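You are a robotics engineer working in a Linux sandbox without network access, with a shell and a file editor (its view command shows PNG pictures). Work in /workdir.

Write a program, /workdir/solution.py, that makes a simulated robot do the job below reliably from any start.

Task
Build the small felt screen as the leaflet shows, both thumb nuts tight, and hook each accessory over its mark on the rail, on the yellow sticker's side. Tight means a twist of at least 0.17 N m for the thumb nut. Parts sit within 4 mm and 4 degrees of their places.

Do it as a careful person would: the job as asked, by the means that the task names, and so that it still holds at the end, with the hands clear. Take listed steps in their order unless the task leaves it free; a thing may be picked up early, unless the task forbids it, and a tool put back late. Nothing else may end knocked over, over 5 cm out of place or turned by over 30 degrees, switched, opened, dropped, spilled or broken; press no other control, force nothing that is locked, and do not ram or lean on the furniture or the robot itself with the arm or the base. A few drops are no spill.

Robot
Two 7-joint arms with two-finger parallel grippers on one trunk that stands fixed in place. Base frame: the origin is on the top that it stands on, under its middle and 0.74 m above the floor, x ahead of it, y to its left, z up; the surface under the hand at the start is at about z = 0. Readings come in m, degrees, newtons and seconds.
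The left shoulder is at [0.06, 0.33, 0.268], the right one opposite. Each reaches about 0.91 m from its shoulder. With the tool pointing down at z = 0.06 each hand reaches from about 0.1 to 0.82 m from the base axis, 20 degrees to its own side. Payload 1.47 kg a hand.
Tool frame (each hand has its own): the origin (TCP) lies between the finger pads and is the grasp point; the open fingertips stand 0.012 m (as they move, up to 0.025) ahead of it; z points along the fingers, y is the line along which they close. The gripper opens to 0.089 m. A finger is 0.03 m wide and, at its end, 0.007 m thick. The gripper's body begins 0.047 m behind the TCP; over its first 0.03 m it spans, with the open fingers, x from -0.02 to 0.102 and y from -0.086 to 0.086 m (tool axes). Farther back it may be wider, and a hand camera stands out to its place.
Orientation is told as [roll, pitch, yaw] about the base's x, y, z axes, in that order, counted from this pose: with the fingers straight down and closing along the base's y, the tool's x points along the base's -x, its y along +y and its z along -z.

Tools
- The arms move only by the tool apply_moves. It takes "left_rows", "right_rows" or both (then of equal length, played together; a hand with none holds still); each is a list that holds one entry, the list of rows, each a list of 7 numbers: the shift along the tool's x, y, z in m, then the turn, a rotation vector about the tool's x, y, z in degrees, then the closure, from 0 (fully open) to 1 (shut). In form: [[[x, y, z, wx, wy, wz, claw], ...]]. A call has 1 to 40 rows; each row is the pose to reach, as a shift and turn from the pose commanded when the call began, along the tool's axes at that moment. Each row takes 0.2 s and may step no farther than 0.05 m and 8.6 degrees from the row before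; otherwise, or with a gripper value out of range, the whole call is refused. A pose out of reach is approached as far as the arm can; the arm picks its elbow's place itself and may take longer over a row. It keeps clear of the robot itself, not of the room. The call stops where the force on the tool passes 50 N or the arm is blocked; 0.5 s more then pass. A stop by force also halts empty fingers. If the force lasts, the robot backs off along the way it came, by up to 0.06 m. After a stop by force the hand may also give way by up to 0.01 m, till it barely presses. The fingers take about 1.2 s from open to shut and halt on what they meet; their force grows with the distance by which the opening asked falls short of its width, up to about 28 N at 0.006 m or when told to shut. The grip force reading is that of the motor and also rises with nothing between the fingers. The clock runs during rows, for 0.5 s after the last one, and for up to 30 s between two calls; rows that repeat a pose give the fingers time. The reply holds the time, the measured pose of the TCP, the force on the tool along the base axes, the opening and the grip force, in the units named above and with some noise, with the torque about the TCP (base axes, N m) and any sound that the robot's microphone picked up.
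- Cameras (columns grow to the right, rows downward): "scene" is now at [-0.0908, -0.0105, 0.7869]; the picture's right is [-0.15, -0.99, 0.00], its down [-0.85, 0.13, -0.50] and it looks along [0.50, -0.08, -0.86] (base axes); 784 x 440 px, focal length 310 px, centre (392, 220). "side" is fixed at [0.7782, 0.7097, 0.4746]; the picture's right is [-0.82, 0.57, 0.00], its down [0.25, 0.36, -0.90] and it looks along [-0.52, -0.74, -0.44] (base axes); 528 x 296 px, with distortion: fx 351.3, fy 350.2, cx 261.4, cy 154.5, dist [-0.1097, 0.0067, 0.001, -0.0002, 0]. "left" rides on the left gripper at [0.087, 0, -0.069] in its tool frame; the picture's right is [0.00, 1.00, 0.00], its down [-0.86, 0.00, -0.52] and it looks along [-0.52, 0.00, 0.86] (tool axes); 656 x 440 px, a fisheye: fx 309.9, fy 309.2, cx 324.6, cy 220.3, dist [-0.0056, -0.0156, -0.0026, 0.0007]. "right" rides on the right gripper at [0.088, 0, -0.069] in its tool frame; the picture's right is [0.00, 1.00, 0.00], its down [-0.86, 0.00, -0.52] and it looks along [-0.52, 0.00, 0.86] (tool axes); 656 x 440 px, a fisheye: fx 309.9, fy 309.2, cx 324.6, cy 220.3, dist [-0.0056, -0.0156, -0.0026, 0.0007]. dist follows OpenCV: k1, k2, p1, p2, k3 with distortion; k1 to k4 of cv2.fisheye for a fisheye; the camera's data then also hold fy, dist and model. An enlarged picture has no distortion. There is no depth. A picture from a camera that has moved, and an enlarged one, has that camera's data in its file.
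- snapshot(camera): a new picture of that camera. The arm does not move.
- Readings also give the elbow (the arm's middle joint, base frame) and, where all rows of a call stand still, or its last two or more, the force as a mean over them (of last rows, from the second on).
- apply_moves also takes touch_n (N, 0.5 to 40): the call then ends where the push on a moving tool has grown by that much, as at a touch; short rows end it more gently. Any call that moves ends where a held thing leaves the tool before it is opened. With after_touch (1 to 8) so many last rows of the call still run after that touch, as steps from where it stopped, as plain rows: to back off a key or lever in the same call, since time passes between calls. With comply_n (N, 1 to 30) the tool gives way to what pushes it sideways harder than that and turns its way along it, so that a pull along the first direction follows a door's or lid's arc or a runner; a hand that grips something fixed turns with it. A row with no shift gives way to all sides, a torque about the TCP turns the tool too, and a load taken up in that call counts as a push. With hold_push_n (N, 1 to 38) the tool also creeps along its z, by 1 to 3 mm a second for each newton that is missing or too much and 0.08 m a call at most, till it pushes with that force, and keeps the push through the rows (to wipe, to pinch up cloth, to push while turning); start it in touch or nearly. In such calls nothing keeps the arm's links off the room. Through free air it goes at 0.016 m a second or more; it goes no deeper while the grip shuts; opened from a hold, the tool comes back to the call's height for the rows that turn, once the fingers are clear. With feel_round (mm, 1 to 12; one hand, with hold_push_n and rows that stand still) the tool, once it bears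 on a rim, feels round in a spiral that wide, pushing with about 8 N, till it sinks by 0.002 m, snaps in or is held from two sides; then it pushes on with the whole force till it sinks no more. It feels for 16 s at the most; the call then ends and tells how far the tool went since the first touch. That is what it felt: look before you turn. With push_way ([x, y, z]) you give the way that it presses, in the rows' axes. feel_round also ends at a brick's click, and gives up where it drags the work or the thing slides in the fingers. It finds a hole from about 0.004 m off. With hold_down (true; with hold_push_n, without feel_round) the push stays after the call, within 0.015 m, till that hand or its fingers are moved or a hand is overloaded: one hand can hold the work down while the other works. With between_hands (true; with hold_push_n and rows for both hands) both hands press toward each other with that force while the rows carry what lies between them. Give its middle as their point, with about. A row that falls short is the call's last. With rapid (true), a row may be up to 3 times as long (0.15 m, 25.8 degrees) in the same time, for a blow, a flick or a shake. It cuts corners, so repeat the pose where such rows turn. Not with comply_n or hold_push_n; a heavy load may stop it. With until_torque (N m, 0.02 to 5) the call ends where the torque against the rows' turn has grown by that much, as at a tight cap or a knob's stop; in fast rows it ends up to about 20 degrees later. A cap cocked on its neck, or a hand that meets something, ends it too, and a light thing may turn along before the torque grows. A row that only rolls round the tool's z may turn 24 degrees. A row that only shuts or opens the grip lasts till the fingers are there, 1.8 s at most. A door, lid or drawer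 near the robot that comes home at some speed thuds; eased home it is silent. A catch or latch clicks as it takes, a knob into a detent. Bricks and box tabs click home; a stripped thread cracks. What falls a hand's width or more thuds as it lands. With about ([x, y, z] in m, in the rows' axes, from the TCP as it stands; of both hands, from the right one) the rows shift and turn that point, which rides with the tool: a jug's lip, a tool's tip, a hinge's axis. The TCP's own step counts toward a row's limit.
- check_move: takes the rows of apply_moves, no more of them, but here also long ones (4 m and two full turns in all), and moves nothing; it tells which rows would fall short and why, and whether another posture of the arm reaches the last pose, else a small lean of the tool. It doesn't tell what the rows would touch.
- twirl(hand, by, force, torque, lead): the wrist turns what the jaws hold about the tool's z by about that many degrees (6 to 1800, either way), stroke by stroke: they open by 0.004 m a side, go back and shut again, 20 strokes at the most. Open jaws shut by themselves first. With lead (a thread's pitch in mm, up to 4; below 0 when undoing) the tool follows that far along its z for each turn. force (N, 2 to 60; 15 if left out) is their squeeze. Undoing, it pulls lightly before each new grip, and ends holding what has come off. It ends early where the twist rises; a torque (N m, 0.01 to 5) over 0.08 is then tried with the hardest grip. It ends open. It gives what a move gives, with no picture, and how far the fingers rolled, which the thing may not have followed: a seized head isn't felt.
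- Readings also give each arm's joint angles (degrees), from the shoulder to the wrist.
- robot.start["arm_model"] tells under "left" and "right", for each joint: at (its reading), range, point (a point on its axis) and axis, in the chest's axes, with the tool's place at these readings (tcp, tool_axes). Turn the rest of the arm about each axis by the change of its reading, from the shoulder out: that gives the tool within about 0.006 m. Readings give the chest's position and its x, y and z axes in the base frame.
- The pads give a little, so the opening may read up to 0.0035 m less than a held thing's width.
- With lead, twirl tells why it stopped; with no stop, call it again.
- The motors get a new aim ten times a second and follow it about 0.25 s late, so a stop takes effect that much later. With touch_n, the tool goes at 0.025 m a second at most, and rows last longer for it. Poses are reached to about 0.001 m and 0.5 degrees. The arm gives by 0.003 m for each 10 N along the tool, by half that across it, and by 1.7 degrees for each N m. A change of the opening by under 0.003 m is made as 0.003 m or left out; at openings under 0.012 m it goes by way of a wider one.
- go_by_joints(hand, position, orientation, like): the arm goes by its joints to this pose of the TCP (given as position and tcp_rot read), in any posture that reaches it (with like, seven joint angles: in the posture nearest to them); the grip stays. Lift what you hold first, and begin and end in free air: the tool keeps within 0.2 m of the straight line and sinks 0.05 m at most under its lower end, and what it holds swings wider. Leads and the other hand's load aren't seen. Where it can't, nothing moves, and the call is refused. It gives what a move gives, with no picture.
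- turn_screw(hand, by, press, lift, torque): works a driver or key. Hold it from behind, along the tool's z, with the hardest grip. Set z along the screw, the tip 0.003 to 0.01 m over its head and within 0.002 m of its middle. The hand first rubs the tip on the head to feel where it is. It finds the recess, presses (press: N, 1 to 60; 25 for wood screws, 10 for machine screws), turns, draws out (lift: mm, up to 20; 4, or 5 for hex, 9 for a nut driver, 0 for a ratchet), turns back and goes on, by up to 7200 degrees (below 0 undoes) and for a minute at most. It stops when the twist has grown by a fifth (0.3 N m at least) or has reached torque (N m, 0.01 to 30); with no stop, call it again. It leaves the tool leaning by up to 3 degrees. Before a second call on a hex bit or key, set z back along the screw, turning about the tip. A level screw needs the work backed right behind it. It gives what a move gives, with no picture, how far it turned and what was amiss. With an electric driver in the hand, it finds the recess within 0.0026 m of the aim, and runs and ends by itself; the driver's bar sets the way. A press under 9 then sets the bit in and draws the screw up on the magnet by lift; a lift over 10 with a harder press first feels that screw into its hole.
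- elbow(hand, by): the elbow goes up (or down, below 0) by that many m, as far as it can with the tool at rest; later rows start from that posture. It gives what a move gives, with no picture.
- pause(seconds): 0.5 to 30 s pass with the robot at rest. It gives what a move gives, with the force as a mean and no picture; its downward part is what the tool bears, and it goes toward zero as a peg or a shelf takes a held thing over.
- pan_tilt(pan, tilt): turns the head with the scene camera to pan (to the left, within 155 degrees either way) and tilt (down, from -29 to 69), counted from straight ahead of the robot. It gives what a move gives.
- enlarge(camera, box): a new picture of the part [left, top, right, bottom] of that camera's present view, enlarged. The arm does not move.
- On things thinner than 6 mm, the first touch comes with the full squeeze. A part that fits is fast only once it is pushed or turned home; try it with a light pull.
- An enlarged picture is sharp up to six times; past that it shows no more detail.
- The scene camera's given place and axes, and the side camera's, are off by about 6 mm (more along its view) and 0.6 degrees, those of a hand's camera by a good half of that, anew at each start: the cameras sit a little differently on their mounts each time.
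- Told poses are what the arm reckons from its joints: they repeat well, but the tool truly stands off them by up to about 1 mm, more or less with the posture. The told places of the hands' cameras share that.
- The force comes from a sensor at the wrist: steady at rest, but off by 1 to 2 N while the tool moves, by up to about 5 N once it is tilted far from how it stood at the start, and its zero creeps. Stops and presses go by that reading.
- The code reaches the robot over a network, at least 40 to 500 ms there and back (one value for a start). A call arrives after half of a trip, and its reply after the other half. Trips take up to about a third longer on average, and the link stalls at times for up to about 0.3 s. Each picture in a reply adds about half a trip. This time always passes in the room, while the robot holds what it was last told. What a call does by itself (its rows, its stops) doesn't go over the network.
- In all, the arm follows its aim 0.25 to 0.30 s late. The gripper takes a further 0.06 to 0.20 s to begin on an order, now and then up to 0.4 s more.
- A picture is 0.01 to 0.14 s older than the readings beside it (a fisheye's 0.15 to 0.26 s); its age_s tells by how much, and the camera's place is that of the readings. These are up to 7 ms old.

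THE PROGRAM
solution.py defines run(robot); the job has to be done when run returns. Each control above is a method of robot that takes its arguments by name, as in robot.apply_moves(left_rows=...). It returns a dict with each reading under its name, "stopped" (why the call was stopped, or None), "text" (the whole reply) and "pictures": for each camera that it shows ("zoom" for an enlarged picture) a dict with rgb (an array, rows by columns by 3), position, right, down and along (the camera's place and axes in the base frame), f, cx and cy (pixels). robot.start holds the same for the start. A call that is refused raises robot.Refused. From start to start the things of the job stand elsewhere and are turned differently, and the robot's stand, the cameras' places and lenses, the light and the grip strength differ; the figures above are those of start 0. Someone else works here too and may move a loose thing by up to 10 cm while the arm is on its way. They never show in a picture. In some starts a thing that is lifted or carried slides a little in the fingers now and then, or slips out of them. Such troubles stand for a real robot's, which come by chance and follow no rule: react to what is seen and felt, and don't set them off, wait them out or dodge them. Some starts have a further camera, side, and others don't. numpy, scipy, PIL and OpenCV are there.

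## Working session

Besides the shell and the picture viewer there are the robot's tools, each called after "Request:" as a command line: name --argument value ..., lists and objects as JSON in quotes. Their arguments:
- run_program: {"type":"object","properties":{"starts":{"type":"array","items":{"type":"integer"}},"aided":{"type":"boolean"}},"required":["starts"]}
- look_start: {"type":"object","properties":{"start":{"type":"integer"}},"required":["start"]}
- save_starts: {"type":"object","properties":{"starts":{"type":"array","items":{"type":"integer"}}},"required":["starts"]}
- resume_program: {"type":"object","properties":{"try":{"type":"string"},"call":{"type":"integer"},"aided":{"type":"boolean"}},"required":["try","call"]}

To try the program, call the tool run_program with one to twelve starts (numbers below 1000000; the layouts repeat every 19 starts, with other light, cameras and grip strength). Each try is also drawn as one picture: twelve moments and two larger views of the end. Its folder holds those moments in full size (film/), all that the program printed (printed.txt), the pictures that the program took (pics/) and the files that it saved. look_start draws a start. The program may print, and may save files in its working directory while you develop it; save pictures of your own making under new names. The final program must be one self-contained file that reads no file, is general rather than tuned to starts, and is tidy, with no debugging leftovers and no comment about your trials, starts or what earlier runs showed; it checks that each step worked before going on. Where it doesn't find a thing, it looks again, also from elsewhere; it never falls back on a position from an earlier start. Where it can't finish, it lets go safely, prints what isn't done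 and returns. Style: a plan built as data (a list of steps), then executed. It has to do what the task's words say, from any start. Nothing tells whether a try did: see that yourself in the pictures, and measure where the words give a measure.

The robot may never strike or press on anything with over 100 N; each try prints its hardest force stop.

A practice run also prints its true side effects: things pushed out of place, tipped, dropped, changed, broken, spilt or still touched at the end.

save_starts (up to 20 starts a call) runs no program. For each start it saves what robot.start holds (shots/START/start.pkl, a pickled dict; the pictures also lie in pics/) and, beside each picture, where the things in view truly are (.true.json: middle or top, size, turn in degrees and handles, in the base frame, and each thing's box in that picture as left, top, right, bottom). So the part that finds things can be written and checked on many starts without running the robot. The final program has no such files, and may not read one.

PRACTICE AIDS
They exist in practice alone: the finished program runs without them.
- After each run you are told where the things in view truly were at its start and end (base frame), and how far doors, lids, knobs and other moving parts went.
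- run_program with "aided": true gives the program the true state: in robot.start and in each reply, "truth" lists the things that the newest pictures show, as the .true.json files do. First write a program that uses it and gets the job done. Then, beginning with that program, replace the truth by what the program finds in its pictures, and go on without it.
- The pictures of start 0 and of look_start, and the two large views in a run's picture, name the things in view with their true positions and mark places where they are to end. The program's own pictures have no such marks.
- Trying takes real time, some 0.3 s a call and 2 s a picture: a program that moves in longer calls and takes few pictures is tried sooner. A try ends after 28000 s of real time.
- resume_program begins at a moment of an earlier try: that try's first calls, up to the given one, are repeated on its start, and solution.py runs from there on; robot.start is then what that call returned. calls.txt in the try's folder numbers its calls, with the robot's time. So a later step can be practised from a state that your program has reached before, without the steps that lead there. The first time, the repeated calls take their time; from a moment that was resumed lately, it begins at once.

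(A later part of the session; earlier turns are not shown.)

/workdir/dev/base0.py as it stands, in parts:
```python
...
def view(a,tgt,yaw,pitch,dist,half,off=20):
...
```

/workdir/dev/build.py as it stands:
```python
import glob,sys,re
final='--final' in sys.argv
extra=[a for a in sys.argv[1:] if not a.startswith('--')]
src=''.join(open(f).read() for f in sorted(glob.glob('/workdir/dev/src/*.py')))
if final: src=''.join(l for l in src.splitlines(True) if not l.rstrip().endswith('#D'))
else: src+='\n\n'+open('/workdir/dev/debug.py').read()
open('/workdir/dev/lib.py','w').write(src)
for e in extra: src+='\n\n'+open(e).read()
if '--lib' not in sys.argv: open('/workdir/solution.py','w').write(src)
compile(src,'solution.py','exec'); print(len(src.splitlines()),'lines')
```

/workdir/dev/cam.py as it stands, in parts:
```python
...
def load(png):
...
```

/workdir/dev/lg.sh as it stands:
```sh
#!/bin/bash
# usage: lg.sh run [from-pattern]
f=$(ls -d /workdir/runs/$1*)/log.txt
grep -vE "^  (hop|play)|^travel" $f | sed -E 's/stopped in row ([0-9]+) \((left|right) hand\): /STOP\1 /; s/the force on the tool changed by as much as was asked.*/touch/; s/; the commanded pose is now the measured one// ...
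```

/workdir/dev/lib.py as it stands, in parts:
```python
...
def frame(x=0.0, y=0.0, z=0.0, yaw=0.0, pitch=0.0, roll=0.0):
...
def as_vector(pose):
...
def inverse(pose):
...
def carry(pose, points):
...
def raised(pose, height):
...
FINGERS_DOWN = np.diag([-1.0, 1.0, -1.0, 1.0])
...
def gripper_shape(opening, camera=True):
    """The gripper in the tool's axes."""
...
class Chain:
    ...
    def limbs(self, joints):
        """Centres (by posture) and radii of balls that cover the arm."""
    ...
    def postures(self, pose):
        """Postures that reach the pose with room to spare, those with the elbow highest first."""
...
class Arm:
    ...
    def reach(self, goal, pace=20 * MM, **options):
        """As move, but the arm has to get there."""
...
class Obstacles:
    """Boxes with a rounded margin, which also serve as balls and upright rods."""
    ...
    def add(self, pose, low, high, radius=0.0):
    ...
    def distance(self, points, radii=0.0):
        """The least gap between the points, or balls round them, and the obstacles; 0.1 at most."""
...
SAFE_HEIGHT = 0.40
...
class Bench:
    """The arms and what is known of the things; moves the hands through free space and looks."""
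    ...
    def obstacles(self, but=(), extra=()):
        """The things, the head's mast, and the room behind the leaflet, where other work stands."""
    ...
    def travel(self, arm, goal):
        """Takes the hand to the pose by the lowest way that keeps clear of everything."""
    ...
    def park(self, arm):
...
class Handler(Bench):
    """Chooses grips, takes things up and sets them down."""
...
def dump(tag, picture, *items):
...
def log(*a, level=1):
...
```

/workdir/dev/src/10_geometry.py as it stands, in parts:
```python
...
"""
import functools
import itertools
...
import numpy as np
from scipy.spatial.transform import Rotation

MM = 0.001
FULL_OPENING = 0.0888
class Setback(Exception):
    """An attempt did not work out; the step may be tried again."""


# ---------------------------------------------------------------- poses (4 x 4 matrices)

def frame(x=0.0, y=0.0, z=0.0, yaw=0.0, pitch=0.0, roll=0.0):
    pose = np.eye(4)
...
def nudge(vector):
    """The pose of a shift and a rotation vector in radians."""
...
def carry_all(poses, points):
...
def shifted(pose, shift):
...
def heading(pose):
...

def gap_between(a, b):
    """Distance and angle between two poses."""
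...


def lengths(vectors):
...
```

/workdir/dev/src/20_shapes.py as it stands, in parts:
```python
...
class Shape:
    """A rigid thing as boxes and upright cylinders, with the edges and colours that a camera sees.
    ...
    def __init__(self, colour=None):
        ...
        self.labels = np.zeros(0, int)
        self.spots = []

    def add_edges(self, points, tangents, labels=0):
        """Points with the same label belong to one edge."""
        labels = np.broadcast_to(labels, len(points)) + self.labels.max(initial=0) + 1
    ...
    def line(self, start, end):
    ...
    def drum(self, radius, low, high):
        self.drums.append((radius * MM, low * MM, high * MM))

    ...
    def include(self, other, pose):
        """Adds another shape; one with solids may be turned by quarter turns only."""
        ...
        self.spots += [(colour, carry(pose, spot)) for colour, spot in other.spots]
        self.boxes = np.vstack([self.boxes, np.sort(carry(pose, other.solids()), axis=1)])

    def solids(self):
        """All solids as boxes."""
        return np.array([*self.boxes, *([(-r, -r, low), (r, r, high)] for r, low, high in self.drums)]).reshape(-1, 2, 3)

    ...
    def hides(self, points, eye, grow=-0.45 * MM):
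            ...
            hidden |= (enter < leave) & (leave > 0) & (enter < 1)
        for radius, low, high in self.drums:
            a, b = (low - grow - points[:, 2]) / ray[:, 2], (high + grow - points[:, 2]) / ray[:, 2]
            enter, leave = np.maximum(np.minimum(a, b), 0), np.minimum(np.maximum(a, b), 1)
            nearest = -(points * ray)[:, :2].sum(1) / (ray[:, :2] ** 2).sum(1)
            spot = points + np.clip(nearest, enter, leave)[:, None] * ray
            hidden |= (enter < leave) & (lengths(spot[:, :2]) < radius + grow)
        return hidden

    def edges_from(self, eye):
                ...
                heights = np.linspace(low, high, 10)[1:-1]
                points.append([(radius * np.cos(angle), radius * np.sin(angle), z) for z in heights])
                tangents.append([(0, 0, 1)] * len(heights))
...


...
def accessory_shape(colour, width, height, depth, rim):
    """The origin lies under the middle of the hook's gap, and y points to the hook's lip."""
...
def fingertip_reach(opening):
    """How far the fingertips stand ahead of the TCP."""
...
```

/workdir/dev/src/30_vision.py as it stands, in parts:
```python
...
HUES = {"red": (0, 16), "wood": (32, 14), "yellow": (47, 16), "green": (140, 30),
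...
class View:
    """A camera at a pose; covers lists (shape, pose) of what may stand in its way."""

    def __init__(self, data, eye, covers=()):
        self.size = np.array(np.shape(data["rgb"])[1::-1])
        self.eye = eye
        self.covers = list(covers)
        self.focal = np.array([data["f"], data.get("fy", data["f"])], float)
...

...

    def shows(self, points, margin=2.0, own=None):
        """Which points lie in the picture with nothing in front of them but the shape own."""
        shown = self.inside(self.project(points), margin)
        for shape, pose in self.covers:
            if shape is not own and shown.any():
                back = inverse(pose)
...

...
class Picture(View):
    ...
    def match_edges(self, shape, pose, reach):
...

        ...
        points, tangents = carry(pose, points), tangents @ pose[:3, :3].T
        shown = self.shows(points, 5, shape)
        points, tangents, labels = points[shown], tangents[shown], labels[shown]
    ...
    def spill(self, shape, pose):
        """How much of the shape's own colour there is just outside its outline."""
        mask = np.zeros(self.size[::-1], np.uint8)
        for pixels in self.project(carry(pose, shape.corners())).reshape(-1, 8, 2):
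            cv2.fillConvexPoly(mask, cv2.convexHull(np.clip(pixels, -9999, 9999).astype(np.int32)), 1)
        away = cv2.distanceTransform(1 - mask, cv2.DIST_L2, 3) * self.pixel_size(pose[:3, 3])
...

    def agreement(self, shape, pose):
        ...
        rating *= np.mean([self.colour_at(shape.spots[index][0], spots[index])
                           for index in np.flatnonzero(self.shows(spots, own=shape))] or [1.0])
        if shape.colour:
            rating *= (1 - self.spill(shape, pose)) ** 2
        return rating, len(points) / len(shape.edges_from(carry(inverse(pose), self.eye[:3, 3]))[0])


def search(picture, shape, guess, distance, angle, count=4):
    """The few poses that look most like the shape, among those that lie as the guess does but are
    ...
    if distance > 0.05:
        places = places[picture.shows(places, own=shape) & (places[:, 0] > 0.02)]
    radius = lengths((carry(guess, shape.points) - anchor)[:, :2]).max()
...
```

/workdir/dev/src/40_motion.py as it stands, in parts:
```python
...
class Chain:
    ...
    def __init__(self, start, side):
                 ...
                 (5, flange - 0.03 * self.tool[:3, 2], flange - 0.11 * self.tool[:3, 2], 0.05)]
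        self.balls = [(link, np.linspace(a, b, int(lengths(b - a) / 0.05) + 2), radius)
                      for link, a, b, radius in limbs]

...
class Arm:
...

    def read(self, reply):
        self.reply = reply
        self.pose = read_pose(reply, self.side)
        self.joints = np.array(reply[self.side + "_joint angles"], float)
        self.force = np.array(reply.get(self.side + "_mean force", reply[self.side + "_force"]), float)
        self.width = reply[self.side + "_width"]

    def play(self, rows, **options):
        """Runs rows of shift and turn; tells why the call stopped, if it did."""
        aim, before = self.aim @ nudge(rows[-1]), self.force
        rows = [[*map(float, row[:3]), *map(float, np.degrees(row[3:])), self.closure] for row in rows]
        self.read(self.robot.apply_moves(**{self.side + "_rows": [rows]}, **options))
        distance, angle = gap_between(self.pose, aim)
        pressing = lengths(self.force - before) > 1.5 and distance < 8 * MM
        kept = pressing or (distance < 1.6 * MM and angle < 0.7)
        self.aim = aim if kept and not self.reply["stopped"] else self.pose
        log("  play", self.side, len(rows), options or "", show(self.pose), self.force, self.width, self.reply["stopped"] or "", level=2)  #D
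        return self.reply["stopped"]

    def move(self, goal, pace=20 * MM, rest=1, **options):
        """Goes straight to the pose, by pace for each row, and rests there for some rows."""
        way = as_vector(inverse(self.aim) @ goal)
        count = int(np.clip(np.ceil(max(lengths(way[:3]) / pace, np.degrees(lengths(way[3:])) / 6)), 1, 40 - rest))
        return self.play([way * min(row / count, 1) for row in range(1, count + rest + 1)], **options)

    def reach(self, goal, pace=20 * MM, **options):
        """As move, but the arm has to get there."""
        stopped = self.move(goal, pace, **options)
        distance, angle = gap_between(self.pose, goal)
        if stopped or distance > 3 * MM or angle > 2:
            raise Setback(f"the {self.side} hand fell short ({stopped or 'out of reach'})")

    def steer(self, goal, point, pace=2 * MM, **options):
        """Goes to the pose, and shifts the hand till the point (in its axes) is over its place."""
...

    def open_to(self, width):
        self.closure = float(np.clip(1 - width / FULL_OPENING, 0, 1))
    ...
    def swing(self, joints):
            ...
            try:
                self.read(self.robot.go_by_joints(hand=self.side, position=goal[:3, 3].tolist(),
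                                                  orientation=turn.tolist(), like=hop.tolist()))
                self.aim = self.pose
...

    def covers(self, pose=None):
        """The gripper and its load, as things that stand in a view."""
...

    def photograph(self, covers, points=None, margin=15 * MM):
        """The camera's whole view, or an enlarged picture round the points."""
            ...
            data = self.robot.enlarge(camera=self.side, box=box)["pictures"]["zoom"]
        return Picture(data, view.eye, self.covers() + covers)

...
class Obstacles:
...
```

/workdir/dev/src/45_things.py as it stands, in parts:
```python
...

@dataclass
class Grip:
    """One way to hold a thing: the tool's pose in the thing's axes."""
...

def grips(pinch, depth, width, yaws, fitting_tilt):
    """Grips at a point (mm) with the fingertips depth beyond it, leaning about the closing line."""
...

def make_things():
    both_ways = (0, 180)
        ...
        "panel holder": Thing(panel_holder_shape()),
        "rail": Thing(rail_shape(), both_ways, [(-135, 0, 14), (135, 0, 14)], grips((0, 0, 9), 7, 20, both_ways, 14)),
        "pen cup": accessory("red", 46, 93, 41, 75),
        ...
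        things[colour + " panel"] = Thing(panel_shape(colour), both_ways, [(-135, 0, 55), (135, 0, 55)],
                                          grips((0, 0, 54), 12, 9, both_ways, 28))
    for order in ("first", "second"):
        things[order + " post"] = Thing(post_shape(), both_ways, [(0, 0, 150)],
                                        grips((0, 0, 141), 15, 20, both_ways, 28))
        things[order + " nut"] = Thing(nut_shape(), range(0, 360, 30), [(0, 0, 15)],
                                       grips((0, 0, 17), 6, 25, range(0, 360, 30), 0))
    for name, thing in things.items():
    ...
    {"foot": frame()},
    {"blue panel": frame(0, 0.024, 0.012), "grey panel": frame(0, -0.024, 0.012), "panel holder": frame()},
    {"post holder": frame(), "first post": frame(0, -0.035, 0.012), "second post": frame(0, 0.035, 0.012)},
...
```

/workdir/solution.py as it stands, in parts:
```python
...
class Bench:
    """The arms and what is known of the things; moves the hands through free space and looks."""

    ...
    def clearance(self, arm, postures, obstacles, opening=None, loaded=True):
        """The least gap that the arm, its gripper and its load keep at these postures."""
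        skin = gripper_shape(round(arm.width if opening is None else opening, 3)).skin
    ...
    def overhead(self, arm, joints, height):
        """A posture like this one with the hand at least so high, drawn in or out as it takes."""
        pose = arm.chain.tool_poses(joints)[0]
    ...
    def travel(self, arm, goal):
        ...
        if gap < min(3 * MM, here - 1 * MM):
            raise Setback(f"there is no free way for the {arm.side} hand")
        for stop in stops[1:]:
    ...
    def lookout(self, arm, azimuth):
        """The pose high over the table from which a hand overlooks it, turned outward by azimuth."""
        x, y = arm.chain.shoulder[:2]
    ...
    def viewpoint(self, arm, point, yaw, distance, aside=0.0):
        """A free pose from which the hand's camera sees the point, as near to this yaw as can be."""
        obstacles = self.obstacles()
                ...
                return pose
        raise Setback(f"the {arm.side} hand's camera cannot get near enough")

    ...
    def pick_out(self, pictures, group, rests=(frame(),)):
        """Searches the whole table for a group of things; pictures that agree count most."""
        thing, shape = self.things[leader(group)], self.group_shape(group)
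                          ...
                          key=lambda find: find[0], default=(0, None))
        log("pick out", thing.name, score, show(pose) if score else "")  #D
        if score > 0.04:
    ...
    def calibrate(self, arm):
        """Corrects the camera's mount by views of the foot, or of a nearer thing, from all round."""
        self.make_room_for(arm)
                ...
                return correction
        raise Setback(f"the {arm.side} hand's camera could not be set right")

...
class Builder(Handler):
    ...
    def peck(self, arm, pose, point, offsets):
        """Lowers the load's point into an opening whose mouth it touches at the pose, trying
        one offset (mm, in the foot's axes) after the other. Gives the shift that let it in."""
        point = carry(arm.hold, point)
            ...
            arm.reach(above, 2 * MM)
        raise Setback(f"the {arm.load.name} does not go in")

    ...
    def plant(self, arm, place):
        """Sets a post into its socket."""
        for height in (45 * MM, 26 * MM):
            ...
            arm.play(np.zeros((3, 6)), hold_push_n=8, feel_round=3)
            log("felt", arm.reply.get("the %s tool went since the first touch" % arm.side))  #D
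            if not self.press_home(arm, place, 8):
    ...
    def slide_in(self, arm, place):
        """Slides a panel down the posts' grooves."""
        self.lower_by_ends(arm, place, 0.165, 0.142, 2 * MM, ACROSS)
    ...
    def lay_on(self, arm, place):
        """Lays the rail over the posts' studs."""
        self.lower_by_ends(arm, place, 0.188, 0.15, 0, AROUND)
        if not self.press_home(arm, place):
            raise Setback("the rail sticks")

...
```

View /workdir/dev/t.png

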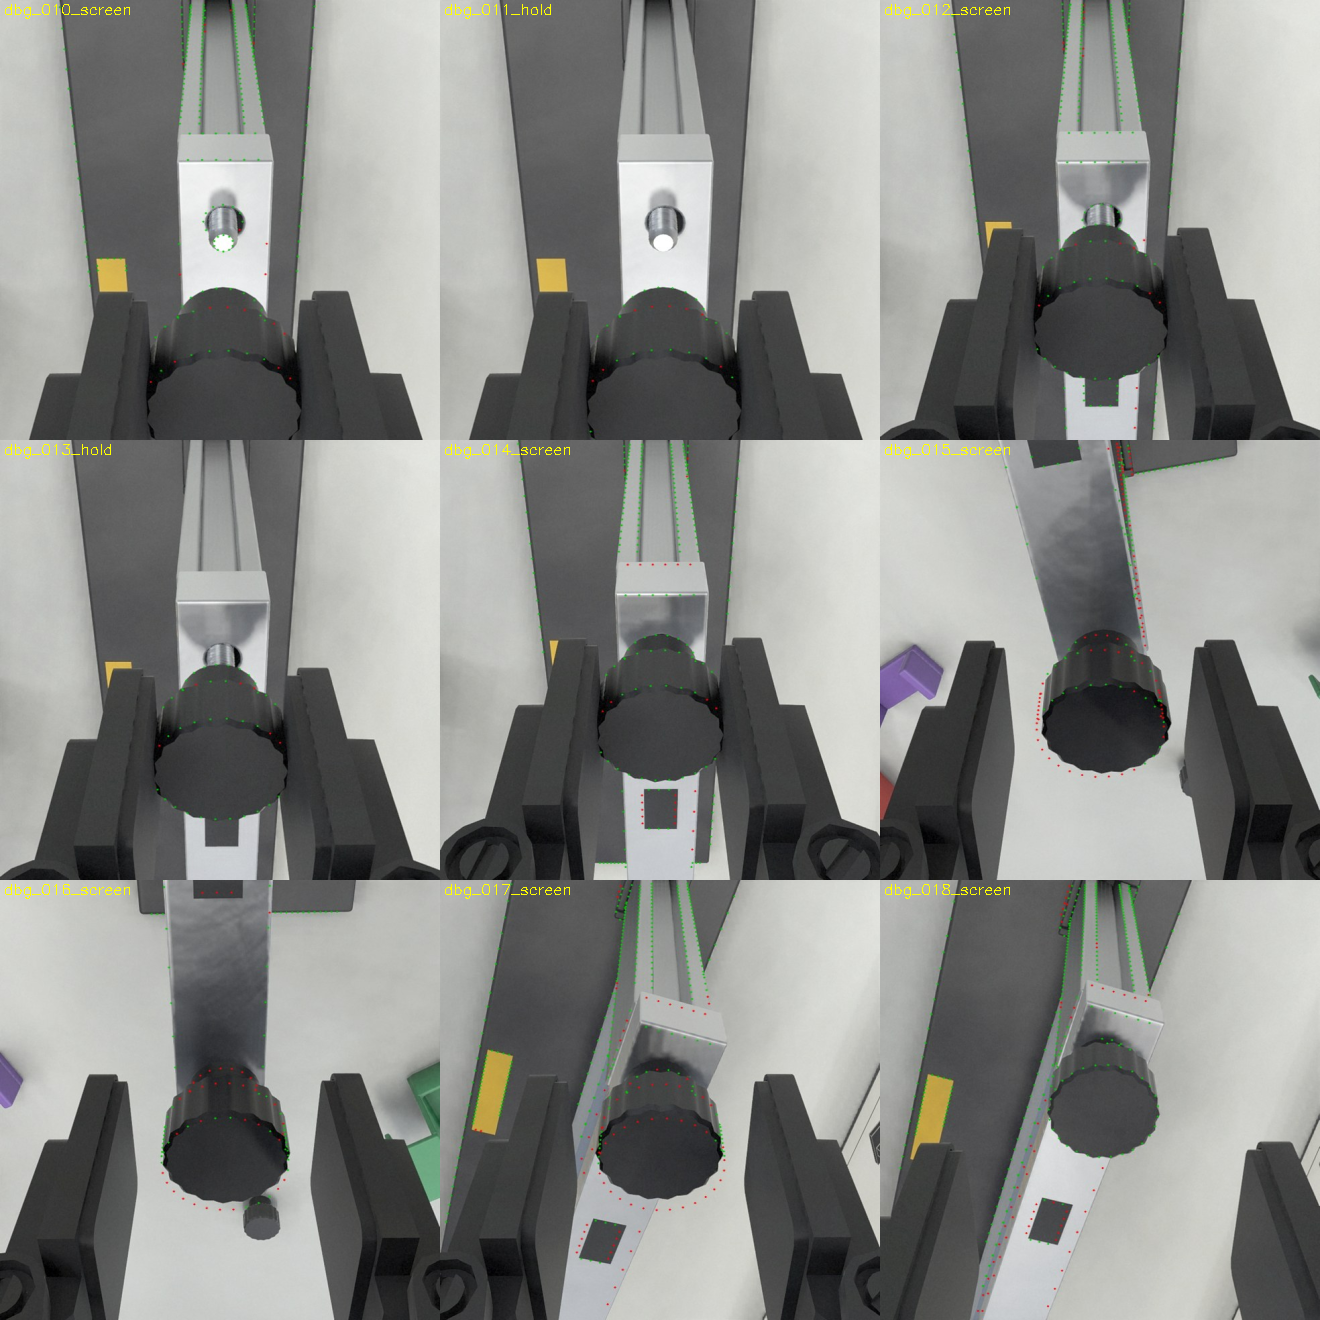

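```bash
cd /workdir
cat > dev/x6.py <<'EOF'
def run(robot):
    import pickle
    b = Handler(robot); arm = b.arms[0]
    for a in b.arms: a.reach(raised(a.pose, SAFE_HEIGHT - a.pose[2, 3]))
    b.park(b.arms[1])
    b.travel(arm, frame(.35, 0, .25, 0) @ FINGERS_DOWN)
    rng = np.random.default_rng(0); out = []
    def probe(goal):
        v = as_vector(inverse(arm.aim) @ goal)
        r = robot.check_move(right_rows=[[[*map(float, v[:3]), *map(float, np.degrees(v[3:])), 0.5]]])
        return r
    r = probe(frame(.238, .288, .166, -62) @ FINGERS_DOWN); log(str({k: v for k, v in r.items() if k != "pictures"})[:1500])
    for k in range(420):
        if k < 150: x, y = rng.uniform(.08, .4), rng.uniform(0.0, .45)
        elif k < 260: x, y = rng.uniform(.05, .22), rng.uniform(-.18, .15)
        else: x, y = rng.uniform(.08, .27), rng.uniform(-.5, -.16)
        goal = frame(x, y, rng.choice([.04, .1, .2]), rng.uniform(-180, 180), rng.choice([0, 0, 0, 14, -14, 28, -28, 42, -42])) @ FINGERS_DOWN
        if not len(arm.chain.postures(goal)): continue
        out.append((goal, probe(goal)["text"]))
    pickle.dump((out, b.arms[1].joints, {k: v for k, v in robot.start.items()}), open("probe.pkl", "wb"))
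EOF
python3 dev/build.py dev/x6.py
```

```text
1505 lines
```

Request:
run_program --starts '[0]'

```text
start 0: the program ran to its end; ended at 63 s after 307 calls; force stops 0; side effects: none; picture: runs/019_start0/film.png
truly, at the start (base frame, m): screen foot middle [0.315, -0.002, 0.016], turned -94.0 degrees; grooved post middle [0.405, -0.431, 0.101], turned -70.0 degrees; grooved post middle [0.47, -0.407, 0.101], turned -70.0 degrees; grey felt panel middle [0.376, -0.324, 0.045], turned 0.0 degrees; blue felt panel middle [0.376, -0.276, 0.045], turned 0.0 degrees; top rail middle [0.411, -0.08, 0.007], turned -89.0 degrees; pen cup middle [0.554, 0.354, 0.047], turned 100.0 degrees; card pocket middle [0.16, 0.014, 0.034], turned 38.0 degrees; clip dish middle [0.216, 0.302, 0.027], turned -62.0 degrees; headset hook middle [0.507, 0.272, 0.037], turned -69.0 degrees; thumb nut middle [0.167, 0.129, 0.011], turned 93.0 degrees; thumb nut middle [0.331, 0.391, 0.011], turned 13.0 degrees; leaflet middle [0.592, -0.033, 0.133], turned -88.0 degrees; panel holder middle [0.376, -0.3, 0.014], turned -90.0 degrees; post holder middle [0.437, -0.419, 0.014], turned -70.0 degrees
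truly, at the end (base frame, m): screen foot middle [0.315, -0.002, 0.016], turned -94.0 degrees; grooved post middle [0.405, -0.431, 0.101], turned -70.0 degrees; grooved post middle [0.47, -0.407, 0.101], turned -70.0 degrees; grey felt panel middle [0.376, -0.324, 0.045], turned 0.0 degrees; blue felt panel middle [0.376, -0.276, 0.045], turned 0.0 degrees; top rail middle [0.411, -0.08, 0.007], turned -89.0 degrees; pen cup middle [0.554, 0.354, 0.047], turned 100.0 degrees; card pocket middle [0.16, 0.014, 0.034], turned 38.0 degrees; clip dish middle [0.216, 0.302, 0.027], turned -62.0 degrees; headset hook middle [0.507, 0.272, 0.037], turned -69.0 degrees; thumb nut middle [0.167, 0.129, 0.011], turned 93.0 degrees; thumb nut middle [0.331, 0.391, 0.011], turned 13.0 degrees; leaflet middle [0.592, -0.033, 0.133], turned -88.0 degrees; panel holder middle [0.376, -0.3, 0.014], turned -90.0 degrees
```

```bash
cd /workdir && grep -vE "^  (hop|play)|^travel" runs/019_start0/log.txt | cut -c1-1500; python3 -c "
import pickle,re,collections
out,j,st=pickle.load(open('runs/019_start0/probe.pkl','rb'))
c=collections.Counter(re.sub(r'-?[0-9.]+','#',t) for g,t in out)
for k,v in c.most_common(12): print(v,k[:330])
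"
```

```text
{'stopped': None, 'text': 'right hand would fall short: row 1 (row 1: the arm would meet the other arm; short by 0.098 m and 19.0 degrees; no clear posture reaches the last pose from here; it does with the tool turned by [4.0, 14.0, 0.0] degrees about the base axes)', 'right hand would fall short': 'row 1 (row 1: the arm would meet the other arm; short by 0.098 m and 19.0 degrees; no clear posture reaches the last pose from here; it does with the tool turned by [4.0, 14.0, 0.0] degrees about the base axes)'}
176 every row is in reach
27 right hand would fall short: row # (row #: joint #, # at its end (# is at the shoulder); short by # m and # degrees; another posture of the arm reaches the last pose)
19 right hand would fall short: row # (row #: the arm would meet the robot's body; short by # m and # degrees; no clear posture reaches the last pose from here; it does with the tool turned by [#, #, #] degrees about the base axes)
19 right hand would fall short: row # (row #: joint # at its end (# is at the shoulder); short by # m and # degrees; another posture of the arm reaches the last pose)
17 right hand would fall short: row # (row #: the arm would meet the robot's body; short by # m and # degrees; no clear posture reaches the last pose from here)
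13 right hand would fall short: row # (row #: the arm would meet the other arm; short by # m and # degrees; no clear posture reaches the last pose from here)
12 right hand would fall short: row # (row #: the arm would meet the other arm; short by # m and # degrees; no clear posture reaches the last pose from here; it does with the tool turned by [#, #, #] degrees about the base axes)
3 right hand would fall short: row # (row #: joint # at its end (# is at the shoulder); short by # m and # degrees; no clear posture reaches the last pose from here)
3 right hand would fall short: row # (row #: the arm would meet the robot's body; short by # m and # degrees; another posture of the arm reaches the last pose)
2 right hand would fall short: row # (row #: joint #, # at its end (# is at the shoulder); short by # m and # degrees; no clear posture reaches the last pose from here)
1 right hand would fall short: row # (row #: joint # at its end (# is at the shoulder); short by # m and # degrees; no clear posture reaches the last pose from here; it does with the tool turned by [#, #, #] degrees about the base axes)
1 right hand would fall short: row # (row #: the arm would meet the other arm; short by # m and # degrees; another posture of the arm reaches the last pose)
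```

```bash
cd /workdir && cat > dev/t7.py <<'EOF'
import sys; sys.path.insert(0,'/workdir/dev')
import pickle
from lib import *
out,j,st=pickle.load(open('runs/019_start0/probe.pkl','rb'))
class R: start=st
b=Bench(R); arm,other=b.arms; other.joints=j
c,r=other.chain.limbs(j)
print(np.round(c[0],2).tolist(), r)
O=Obstacles()
for ci,ri in zip(c[0],r): O.add(frame(*ci),(0,0,0),(0,0,0),ri)
def base(a):
    B=Obstacles(); f=frame(*a.chain.shoulder[:2]); B.add(f,(0,0,0),(0,0,.15),.062); B.add(f,(0,0,.2),(0,0,.27),.095); return B
M=b.obstacles()
rows=[]
for g,t in out:
    ok='every row' in t or 'another posture' in t
    q=arm.chain.postures(g)[0]
    pts=carry(g,gripper_shape(.044).skin); lc,lr=arm.chain.limbs(q)
    d=lambda X:(X.distance(pts)*1e3, X.distance(lc[0][5:],lr[5:])*1e3)
    rows.append((ok,*d(O),*d(base(other)),*d(M),*d(base(arm)),g[0,3],g[1,3],g[2,3],'other' in t[:110],'body' in t,q[3]))
A=np.array(rows,float)
np.set_printoptions(linewidth=200,suppress=True,precision=2)
print('cols: otherlimbs(grip,limb) otherbase(g,l) mast(g,l) ownbase(g,l)')
for name,cols in (('other',[1,2,3,4]),('mast',[5,6]),('own',[7,8])):
    m=A[:,cols].min(1); rest=np.delete(A[:,1:9],np.array(cols)-1,1).min(1)
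    sel=np.flatnonzero((m<rest)&(m<70)&(m>-10))
    print(name,' '.join(('+' if A[i,0] else 'X')+'%d'%m[i]+'gl'[int(A[i,cols].argmin())%2] for i in sel[np.argsort(m[sel])]))
print([ (np.round(a[1:]).tolist(),a[9:12]) for a in A if not a[0] and a[1:9].min()>30])
EOF
python3 dev/t7.py
```

```text
[[0.06, 0.33, 0.27], [0.05, 0.31, 0.31], [0.04, 0.28, 0.35], [0.03, 0.26, 0.39], [0.02, 0.23, 0.43], [0.01, 0.21, 0.48], [0.0, 0.19, 0.52], [0.02, 0.23, 0.54], [0.02, 0.23, 0.58], [0.02, 0.23, 0.62], [0.02, 0.23, 0.62], [0.04, 0.28, 0.62], [0.05, 0.32, 0.62], [0.07, 0.37, 0.61], [0.09, 0.42, 0.61], [0.11, 0.46, 0.61], [0.12, 0.51, 0.6], [0.14, 0.55, 0.6], [0.17, 0.64, 0.57], [0.17, 0.63, 0.6], [0.16, 0.61, 0.64]] [0.075 0.075 0.075 0.075 0.075 0.075 0.075 0.07  0.07  0.07  0.06  0.06
 0.06  0.06  0.06  0.06  0.06  0.06  0.05  0.05  0.05 ]
cols: otherlimbs(grip,limb) otherbase(g,l) mast(g,l) ownbase(g,l)
other +3g X12l X19g +19l +23g +24g +28g +36g +39l +40g +44g +45g +47l +50l +68g
mast +-6l +-5g +-5l +-3g +-2g +-1l +0g +0g +1l +2g +2g +2l +3l +5l +5l +7g +7l +8l +11l +14g +17g +20l +21g +22g +22g +23l +23l +23l +24g +26l +30g +31g +33l +34g +35l +36l +36l +38l +38g +39g +41l +43g +44g +46g X47l +47l +47l +48g +49l +50g +51l +52l +55g +56l +56l +59l +62l +64l +66l +69l +69l
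own +-6g +-6g +-5l +-5l +-4l +-3g +-1l +-1l +0l +0g +0g +0l +0l +0l +1l +1l +1l +2g +2l +3g +4g +5l +6g +6l +7l +7g +9l +10g +10g +13l +13g +14g +14g +17l X17g +17l +18g +21g +26g +26l +27l +29l +33l +35g +35g +36g +39g +42g +45l +49g +51g +51g +51g +52l +53l +53l +53g +58l +63g +63g +69l
[([72.0, 78.0, 52.0, 91.0, 100.0, 47.0, 100.0, 73.0, 0.0, 0.0, 0.0, 1.0, 0.0, 53.0], array([0.27, 0.31, 0.2 ]))]
```

```bash
cd /workdir && cp -r dev/src dev/src_v1 && python3 - <<'EOF'
def edit(p, *pairs):
    p='/workdir/dev/src/'+p; s=open(p).read()
    for a,b in pairs:
        assert a in s, (p,a)
        s=s.replace(a,b)
    open(p,'w').write(s)
def between(p,a,b,new):
    p='/workdir/dev/src/'+p; s=open(p).read(); i=s.index(a); j=s.index(b,i) if b else len(s)
    open(p,'w').write(s[:i]+new+s[j:])

edit('10_geometry.py',('''    """An attempt did not work out; the step may be tried again."""
''','''    """An attempt did not work out; the step may be tried again."""


class Mishap(Setback):
    """A setback that came by chance and says nothing against the way that was chosen."""
'''),('''def gap_between(''','''def level(pose, z=0.0):
    """The pose set upright at a height."""
    return frame(*pose[:2, 3], z, heading(pose))


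def gap_between('''))

edit('20_shapes.py',('''        self.spots = []

    def add_edges''','''        self.spots = []
        self.members = [self]

    def add_edges'''),('''        self.boxes = np.vstack([self.boxes, np.sort(carry(pose, other.solids()), axis=1)])
''','''        self.boxes = np.vstack([self.boxes, np.sort(carry(pose, other.boxes), axis=1)])
        self.drums += [(*carry(pose, (x, y, low)), carry(pose, (x, y, high))[2], radius)
                       for x, y, low, high, radius in other.drums]
        self.members += other.members
'''),('''        self.drums.append((radius * MM, low * MM, high * MM))''','''        self.drums.append((0.0, 0.0, low * MM, high * MM, radius * MM))'''),
('''        return np.array([*self.boxes, *([(-r, -r, low), (r, r, high)] for r, low, high in self.drums)]).reshape(-1, 2, 3)''',
'''        drums = [[(x - r, y - r, low), (x + r, y + r, high)] for x, y, low, high, r in self.drums]
        return np.array([*self.boxes, *drums]).reshape(-1, 2, 3)'''),
('''        for radius, low, high in self.drums:
            a, b = (low - grow - points[:, 2])''','''        for x, y, low, high, radius in self.drums:
            a, b = (low - grow - points[:, 2])'''),
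('''            nearest = -(points * ray)[:, :2].sum(1) / (ray[:, :2] ** 2).sum(1)
            spot = points + np.clip(nearest, enter, leave)[:, None] * ray
            hidden |= (enter < leave) & (lengths(spot[:, :2]) < radius + grow)''','''            start, way = points[:, :2] - (x, y), ray[:, :2]
            nearest = np.clip(-(start * way).sum(1) / (way ** 2).sum(1), enter, leave)
            hidden |= (enter < leave) & (lengths(start + nearest[:, None] * way) < radius + grow)'''),
('''        for radius, low, high in self.drums:
            distance = np.hypot(eye[0], eye[1])
            for side in (-1, 1) if distance > 3 * radius else ():
                angle = np.arctan2(eye[1], eye[0]) + side''','''        for x, y, low, high, radius in self.drums:
            distance = np.hypot(eye[0] - x, eye[1] - y)
            for side in (-1, 1) if distance > 3 * radius else ():
                angle = np.arctan2(eye[1] - y, eye[0] - x) + side'''),
('[(radius * np.cos(angle), radius * np.sin(angle), z) for z in heights]','[(x + radius * np.cos(angle), y + radius * np.sin(angle), z) for z in heights]'))

edit('30_vision.py',('''    """A camera at a pose; covers lists (shape, pose) of what may stand in its way."""

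    def __init__(self, data, eye, covers=()):''','''    """A camera at a pose; covers() lists the (shape, pose) of all that may stand in its way."""

    def __init__(self, data, eye, covers=list):'''),('self.covers = list(covers)','self.covers = covers'),
('''        for shape, pose in self.covers:
            if shape is not own and shown.any():''','''        for shape, pose in self.covers():
            if shape not in own.members and shown.any():'''),
('def shows(self, points, margin=2.0, own=None):','def shows(self, points, own, margin=2.0):'),
('''nothing in front of them but the shape own.''','''nothing in front of them but their own shape.'''),
('''    def __init__(self, data, eye, covers=()):
        super()''','''    def __init__(self, data, eye, covers=list):
        super()'''),('self.shows(points, 5, shape)','self.shows(points, shape, 5)'),('self.shows(spots, own=shape)','self.shows(spots, shape)'),
('picture.shows(places, own=shape)','picture.shows(places, shape)'),
('''        if shape.colour:
            rating *= (1 - self.spill(shape, pose)) ** 2
''',''),('''just outside its outline."""
''','''just outside its outline."""
        if not shape.colour:
            return 0.0
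'''),('''def search(picture''','''def rate(pictures, shape, pose):
    """The pictures' agreement with the shape at this pose, weighted by how much each shows of it."""
    ratings, shares = np.transpose([picture.agreement(shape, pose) for picture in pictures])
    return float(ratings @ shares / max(shares.sum(), 1e-3))


def search(picture'''))

between('40_motion.py','    def read(self, reply):','    def move(self, goal','''    def read(self, reply):
        self.reply = reply
        self.pose = read_pose(reply, self.side)
        self.joints = np.array(reply[self.side + "_joint angles"], float)
        self.force = np.array(reply.get(self.side + "_mean force", reply[self.side + "_force"]), float)
        self.width = reply[self.side + "_width"]

    def call(self, control, **arguments):
        """Runs one of the robot's controls and tells why it stopped, if it did."""
        try:
            self.read(getattr(self.robot, control)(**arguments))
        except self.robot.Refused as refusal:
            raise Setback(f"the {self.side} arm cannot do that ({refusal})") from None
        self.aim, stopped = self.pose, self.reply["stopped"]
        log("  " + control, self.side, {k: v for k, v in arguments.items() if np.ndim(v) == 0 and k != "hand"} or "", show(self.pose), self.force, self.width, stopped or "", level=2)  #D
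        if self.load and (self.width < 2.5 * MM or "left the tool" in (stopped or "")):
            thing, self.load = self.load, None
            log("SLIPPED", thing.name, show(self.pose @ self.hold), "from", show(thing.pose))  #D
            raise Mishap(f"the {thing.name} slipped out of the fingers")
        return stopped

    def play(self, rows, **options):
        """Runs rows of shift and turn, and keeps track of the pose that the arm aims at."""
        aim, before = self.aim @ nudge(rows[-1]), self.force
        rows = [[*map(float, row[:3]), *map(float, np.degrees(row[3:])), self.closure] for row in rows]
        stopped = self.call("apply_moves", **{self.side + "_rows": [rows]}, **options)
        distance, angle = gap_between(self.pose, aim)
        pressing = lengths(self.force - before) > 1.5 and distance < 8 * MM
        if not stopped and (pressing or (distance < 1.6 * MM and angle < 0.7)):
            self.aim = aim
        return stopped

''')
between('40_motion.py','            try:\n                self.read(self.robot.go_by','    def covers(self','''            stopped = self.call("go_by_joints", hand=self.side, position=goal[:3, 3].tolist(),
                                orientation=turn.tolist(), like=hop.tolist())
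            if stopped or gap_between(self.pose, goal)[0] > 10 * MM:
                raise Setback(f"the {self.side} arm was stopped ({stopped or 'out of reach'})")

''')
between('40_motion.py','    def covers(self','    def photograph','')
edit('40_motion.py',('''        return Picture(data, view.eye, self.covers() + covers)''','''        hand = [(gripper_shape(round(self.width, 3), camera=False), self.pose)]
        hand += [(self.load.shape, self.pose @ self.hold)] if self.load else []
        return Picture(data, view.eye, lambda: hand + covers())'''),
('''    def open_to(self, width):''','''    def rise(self, height, pace=8 * MM, **options):
        self.reach(raised(self.aim, height), pace, **options)

    def open_to(self, width):'''),
('''        self.balls = [(link''','''        self.balls = [(link'''))

between('45_things.py','def grips(pinch','def make_things','''def grips(floor, width, yaws, fitting_tilt, aside=0):
    """Grips with the fingertips down to a height (mm), leaning more and more about the closing line.

    Those that lean by up to fitting_tilt are good for setting the thing into the screen.
    """
    found = []
    for yaw, tilt in itertools.product(yaws, (0, -14, 14, -28, 28, -42, 42)):
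        lean = np.sin(np.radians(tilt)) * MM
        tips = frame(y=aside * MM, yaw=yaw) @ frame(-14 * lean, 0, floor * MM + 16 * abs(lean), pitch=tilt)
        pose = tips @ FINGERS_DOWN @ frame(z=-fingertip_reach(width * MM))
        found.append(Grip(pose, width * MM, abs(tilt) / 14, abs(tilt) <= fitting_tilt))
    return found


class Thing:
    """turns are the yaws at which it looks the same, and sights the points (mm) that fix its pose."""

    def __init__(self, shape, turns=(0,), sights=(), grips=()):
        self.shape, self.turns = shape, turns
        self.sights = np.array(sights) * MM
        self.grips = sorted(grips, key=lambda grip: grip.cost)
        self.name = self.pose = None

    def offset(self, pose, other, points=None):
        """How far the points, or else the corners, at one pose lie from those at the other."""
        points = self.shape.corners() if points is None else points
        return min(lengths(carry(pose @ frame(yaw=turn), points) - carry(other, points)).max() for turn in self.turns)


def accessory(colour, width, height, depth, rim):
    return Thing(accessory_shape(colour, width, height, depth, rim), sights=[(0, -10, height - 10)],
                 grips=grips(height - 14, 27, (0, 180), 28) + grips(height - 30, width, (90, 270), -1, aside=-14))


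''')
edit('45_things.py',('grips((0, 0, 9), 7, 20, both_ways, 14)','grips(2, 20, both_ways, 14)'),('grips((0, 0, 54), 12, 9, both_ways, 28)','grips(38, 9, both_ways, 14)'),
('grips((0, 0, 141), 15, 20, both_ways, 28)','grips(124, 20, both_ways, 28)'),('grips((0, 0, 17), 6, 25, range(0, 360, 30), 0)','grips(6, 25, range(0, 360, 30), 0)'),
('@dataclass\nclass Grip','@dataclass(eq=False)\nclass Grip'))
EOF
cat > dev/src/50_bench.py <<'EOF'
# ---------------------------------------------------------------- getting about and finding things

SAFE_HEIGHT = 0.40
ON_TABLE = (5, 5, 0.7, 0.1, 0.1, 4)


class Bench:
    """The arms and what is known of the things; moves the hands through free space and looks."""

    def __init__(self, robot):
        self.robot = robot
        self.arms = [Arm(robot, "right"), Arm(robot, "left")]
        self.things = make_things()
        self.body = {arm: self.body_seen_by(arm) for arm in self.arms}

    def other(self, arm):
        return self.arms[arm is self.arms[0]]

    def standing(self, but=()):
        held = [arm.load for arm in self.arms]
        return [thing for thing in self.things.values()
                if thing.pose is not None and thing not in held and thing not in but]

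    def covers(self):
        return [(thing.shape, thing.pose) for thing in self.standing()]

    def body_seen_by(self, arm):
        """What an arm has to keep clear of on the robot: the head's mast and the other arm at rest."""
        body, other = Obstacles(), self.other(arm)
        body.add(frame(), (-0.03, 0, 0), (0, 0, 0.8), 0.045)
        body.add(frame(), (0, -0.03, 0.1), (0.07, 0.03, 0.17))
        body.add(frame(*other.chain.shoulder[:2]), (0, 0, 0), (0, 0, 0.15), 0.075)
        body.add(frame(*other.chain.shoulder), (0, 0, -0.06), (0, 0, 0), 0.14)
        centres, radii = other.chain.limbs(other.chain.postures(self.lookout(other, 70))[0])
        for centre, radius in zip(centres[0], radii):
            body.add(frame(*centre), (0, 0, 0), (0, 0, 0), radius + 15 * MM)
        return body

    def obstacles(self, but=(), extra=()):
        """The things, and the room behind the leaflet, where other work stands."""
        obstacles = Obstacles()
        for shape, pose in [(thing.shape, thing.pose) for thing in self.standing(but)] + list(extra):
            obstacles.add_thing(shape, pose)
        if self.things["leaflet"].pose is not None:
            obstacles.add(self.things["leaflet"].pose, (-0.9, 0.1, 0), (0.9, 0.6, 0.3))
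        return obstacles

    def clearance(self, arm, postures, obstacles, opening=None, loaded=True):
        """The least gap that the arm, its gripper and its load keep at these postures."""
        skin = gripper_shape(round(arm.width if opening is None else opening, 3)).skin
        if loaded and arm.load:
            skin = np.vstack([skin, carry(arm.hold, arm.load.shape.skin)])
        points, limbs = carry_all(arm.chain.tool_poses(postures), skin), arm.chain.limbs(postures)
        base = Obstacles()
        base.add(frame(*arm.chain.shoulder[:2]), (0, 0, 0), (0, 0, 0.15), 0.062)
        base.add(frame(*arm.chain.shoulder), (0, 0, -0.07), (0, 0, 0), 0.095)
        return min(obstacles.distance(points), obstacles.distance(*limbs), self.body[arm].distance(points),
                   self.body[arm].distance(*limbs), base.distance(points), points[..., 2].min() + 15 * MM)

    def overhead(self, arm, joints, height):
        """A posture like this one with the hand at least so high, drawn in or out as it takes."""
        pose = arm.chain.tool_poses(joints)[0]
        if pose[2, 3] >= height:
            return joints
        outward = (pose[:3, 3] - arm.chain.shoulder) * (1, 1, 0)
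        for share in (0, 0.25, 0.5, 1):
            shift = share * (0.4 / lengths(outward) - 1) * outward + (0, 0, height - pose[2, 3])
            postures = [posture for posture in arm.chain.postures(shifted(pose, shift))
                        if np.abs(posture - joints).max() < 100]
            if postures:
                return min(postures, key=lambda posture: lengths(posture - joints))
        return joints

    def routes(self, arm, goal):
        """Ways to the pose, from low to high, each with its stops, its least gap and the gap wished for."""
        obstacles = self.obstacles()
        here = self.clearance(arm, arm.joints, obstacles)
        hang = carry(arm.hold, arm.load.shape.corners())[:, 2].max() if arm.load else 0.025
        lowest = 0.115 + hang if gap_between(arm.pose, goal)[0] > 0.08 else 0.0
        for end in sorted(arm.chain.postures(goal), key=lambda end: abs(end[2]) + abs(end[6] - arm.joints[6]) / 8)[:3]:
            enough = min(25 * MM, 0.8 * here, 0.8 * self.clearance(arm, end, obstacles))
            for height in [lowest, *(height for height in (0.22, 0.3, 0.38, 0.46) if height > lowest)]:
                stops = [arm.joints, self.overhead(arm, arm.joints, height), self.overhead(arm, end, height), end]
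                legs = [np.linspace(a, b, int(np.abs(b - a).max() / 3) + 2) for a, b in zip(stops, stops[1:])]
                gap = min(self.clearance(arm, leg, obstacles) for leg in legs)
                if gap >= min(3 * MM, here - 1 * MM):
                    yield stops, gap, enough

    def travel(self, arm, goal):
        """Takes the hand to the pose by the lowest way that keeps well clear of everything."""
        best = -np.inf, None
        for stops, gap, enough in self.routes(arm, goal):
            best = max(best, (gap, stops), key=lambda route: route[0])
            if gap >= enough > 0:
                break
        log("travel", arm.side, show(goal), "gap", best[0])  #D
        if best[1] is None:
            raise Setback(f"there is no free way for the {arm.side} hand")
        for stop in best[1][1:]:
            if np.abs(stop - arm.joints).max() > 3:
                arm.swing(stop)
        arm.reach(goal)

    def lookout(self, arm, azimuth):
        """The pose high over the table from which a hand overlooks it, turned outward by azimuth."""
        x, y = arm.chain.shoulder[:2]
        return frame(x, y, SAFE_HEIGHT, azimuth * np.sign(y)) @ frame(0.4, yaw=180, pitch=22) @ FINGERS_DOWN

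    def park(self, arm):
        goal = self.lookout(arm, 70)
        if gap_between(arm.pose, goal)[0] > 0.02:
            self.travel(arm, goal)

    def viewpoint(self, arm, point, yaw, distance, aside):
        """A free pose from which the hand's camera sees the point, as near to this yaw as can be."""
        obstacles = self.obstacles()
        ray = np.array([-0.3, aside, 1.0]) / np.hypot(1.044, aside)
        turns = [(turn, tilt, more) for turn in (0, 180, 45, -45, 90, -90, 135, -135)
                 for tilt in (0, -18, 18, -35, 35) for more in (0, 0.04, 0.09, 0.16)]
        for turn, tilt, more in sorted(turns, key=lambda t: min(abs(t[0]), 70) / 25 + abs(t[1]) / 18 + t[2] / 0.05):
            pose = frame(*point, yaw + turn, tilt) @ FINGERS_DOWN @ frame(*-(arm.mount[:3, 3] + (distance + more) * ray))
            postures, eye = arm.chain.postures(pose), (pose @ arm.mount)[:3, 3]
            if (len(postures) and self.clearance(arm, postures[0], obstacles) > 18 * MM
                    and obstacles.distance(np.linspace(eye, point, 30)[:-6]) > 4 * MM):
                return pose
        raise Setback(f"the {arm.side} hand's camera cannot get near enough")

    def look(self, arm, point, yaw, distance, margin, aside=0.0):
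        self.travel(arm, self.viewpoint(arm, point, yaw, distance, aside))
        return arm.photograph(self.covers, point, margin)

    def best_match(self, pictures, shape, guess, distance, angle, doubt=ON_TABLE):
        """The rating and the pose near the guess that goes best with the pictures."""
        starts = [guess] + [pose for picture in pictures for pose in search(picture, shape, guess, distance, angle, 2)]
        poses = [fit(pictures, shape, start, doubt, 3 * MM) for start in starts]
        best = max(((rate(pictures, shape, pose), pose) for pose in poses), key=lambda match: match[0])
        for picture in pictures * (len(pictures) < 4): dump("match", picture, (shape, best[1]))  #D
        log("match", best[0], show(best[1]), "moved", show(inverse(guess) @ best[1]))  #D
        return best

    def group_shape(self, group):
        shape = Shape(self.things[leader(group)].shape.colour if len(group) == 1 else None)
        for name, place in group.items():
            shape.include(self.things[name].shape, place)
        return shape

    def set_group(self, group, pose):
        for name, place in group.items():
            self.things[name].pose = None if pose is None else pose @ place

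    def pick_out(self, pictures, group):
        """Searches the whole table for a group of things; pictures that agree count most."""
        thing, shape = self.things[leader(group)], self.group_shape(group)
        others, finds = self.obstacles(), []
        for index, picture in enumerate(pictures):
            for start in search(picture, shape, frame(0.42, -0.1), 0.7, 180 * (len(thing.turns) < 3), 3):
                pose = level(fit([picture], shape, start, (5, 5, 3, 0.1, 0.1, 4), 4 * MM))
                rating, in_view = picture.agreement(shape, fit([picture], shape, pose, (5, 5, 3, 0.1, 0.1, 4), 3 * MM))
                rating *= min(1, in_view / 0.7) * (1 - picture.spill(shape, pose)) ** 2
                if others.distance(carry(pose, shape.skin)) > -9 * MM:
                    finds.append((rating, index, pose))

        def support(pose):
            return sum(max([rating ** 2 for rating, source, other in finds
                            if source == index and thing.offset(pose, other) < 30 * MM], default=0)
                       for index in range(len(pictures)))

        score, pose = max(((support(pose) * rating, pose) for rating, _, pose in finds),
                          key=lambda find: find[0], default=(0, None))
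        log("pick out", thing.name, score, show(pose) if score else "")  #D
        if score > 0.04:
            self.set_group(group, pose)

    def find(self, groups):
        """Overlooks the table with both hands' cameras, and again from elsewhere for groups
        that don't show. Gives each arm's pictures."""
        views = {arm: [] for arm in self.arms}
        for azimuths in ((30, -10, -45), (55, 10, -28, -60)):
            missing = [group for group in groups if self.things[leader(group)].pose is None]
            for arm in self.arms if missing else ():
                self.park(self.other(arm))
                for azimuth in azimuths:
                    self.travel(arm, self.lookout(arm, azimuth))
                    views[arm].append(arm.photograph(self.covers))
            for group in missing:
                self.pick_out(sum(views.values(), []), group)
        return views

    def survey(self):
        """Finds the things and sets the hands' cameras right."""
        for arm in self.arms:
            arm.rise(SAFE_HEIGHT - arm.pose[2, 3], 20 * MM)
        views = self.find(GROUPS)
        for name in ("leaflet", "foot"):
            if self.things[name].pose is None:
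                raise Setback(f"the {name} is not to be seen")
        for arm in self.arms[::-1]:
            correction = self.calibrate(arm)
            for picture in views[arm]:
                picture.eye = picture.eye @ correction
        for group in GROUPS[2:]:
            pose = self.things[leader(group)].pose
            if pose is not None:
                _, pose = self.best_match(sum(views.values(), []), self.group_shape(group), level(
                    pose @ inverse(group[leader(group)])), 25 * MM, 12 * (len(self.things[leader(group)].turns) < 3))
                self.set_group(group, level(pose))

    def calibrate(self, arm):
        """Corrects the camera's mount by views of the foot, or of a nearer thing, from all round."""
        self.park(self.other(arm))
        handy = arm.chain.shoulder * (1, 0.5, 0) + (0.35, 0, 0)
        nearest = sorted((thing for thing in self.standing() if thing.shape.colour in HUES),
                         key=lambda thing: lengths(thing.pose[:3, 3] - handy))
        for thing in [self.things["foot"], *nearest]:
            point = min(carry(thing.pose, thing.sights), key=lambda point: lengths(point - handy))
            if lengths((point - arm.chain.shoulder)[:2]) > 0.58:
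                continue
            pictures, poses = [], []
            for turn, distance in ((0, 0.3), (90, 0.17), (180, 0.3), (270, 0.17), (180, 0.17)):
                try:
                    picture = self.look(arm, point, heading(thing.pose) + turn, distance, distance / 2.5)
                except Setback:
                    continue
                rating, pose = self.best_match([picture], thing.shape, thing.pose, 25 * MM, 5, (5, 5, 4, 0.4, 0.4, 3))
                if rating > 0.4:
                    pictures.append(picture)
                    poses.append(pose)
            if len(pictures) >= 3:
                correction, thing.pose = fit_mount(pictures, thing.shape, poses)
                arm.mount = arm.mount @ correction
                return correction
        raise Setback(f"the {arm.side} hand's camera could not be set right")


EOF
cat > dev/src/60_hands.py <<'EOF'
# ---------------------------------------------------------------- picking up and putting down

HELD_FAST = (1, 0.4, 0.2, 0.3, 0.15, 0.3)
HELD_LOOSE = (2, 0.6, 3, 0.6, 3, 0.6)


@dataclass
class Choice:
    """Which arm takes which thing by which grip, and where to."""
    cost: float = np.inf
    thing: Thing = None
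    arm: Arm = None
    grip: Grip = None
    goal: np.ndarray = None


class Handler(Bench):
    """Chooses grips, takes things up and sets them down."""

    def __init__(self, robot):
        super().__init__(robot)
        self.grudges = collections.Counter()
        self.choice = Choice()

    def effort(self, arm, pose, opening, obstacles):
        """How awkward it is for the arm to come down to this pose; infinite where it can't."""
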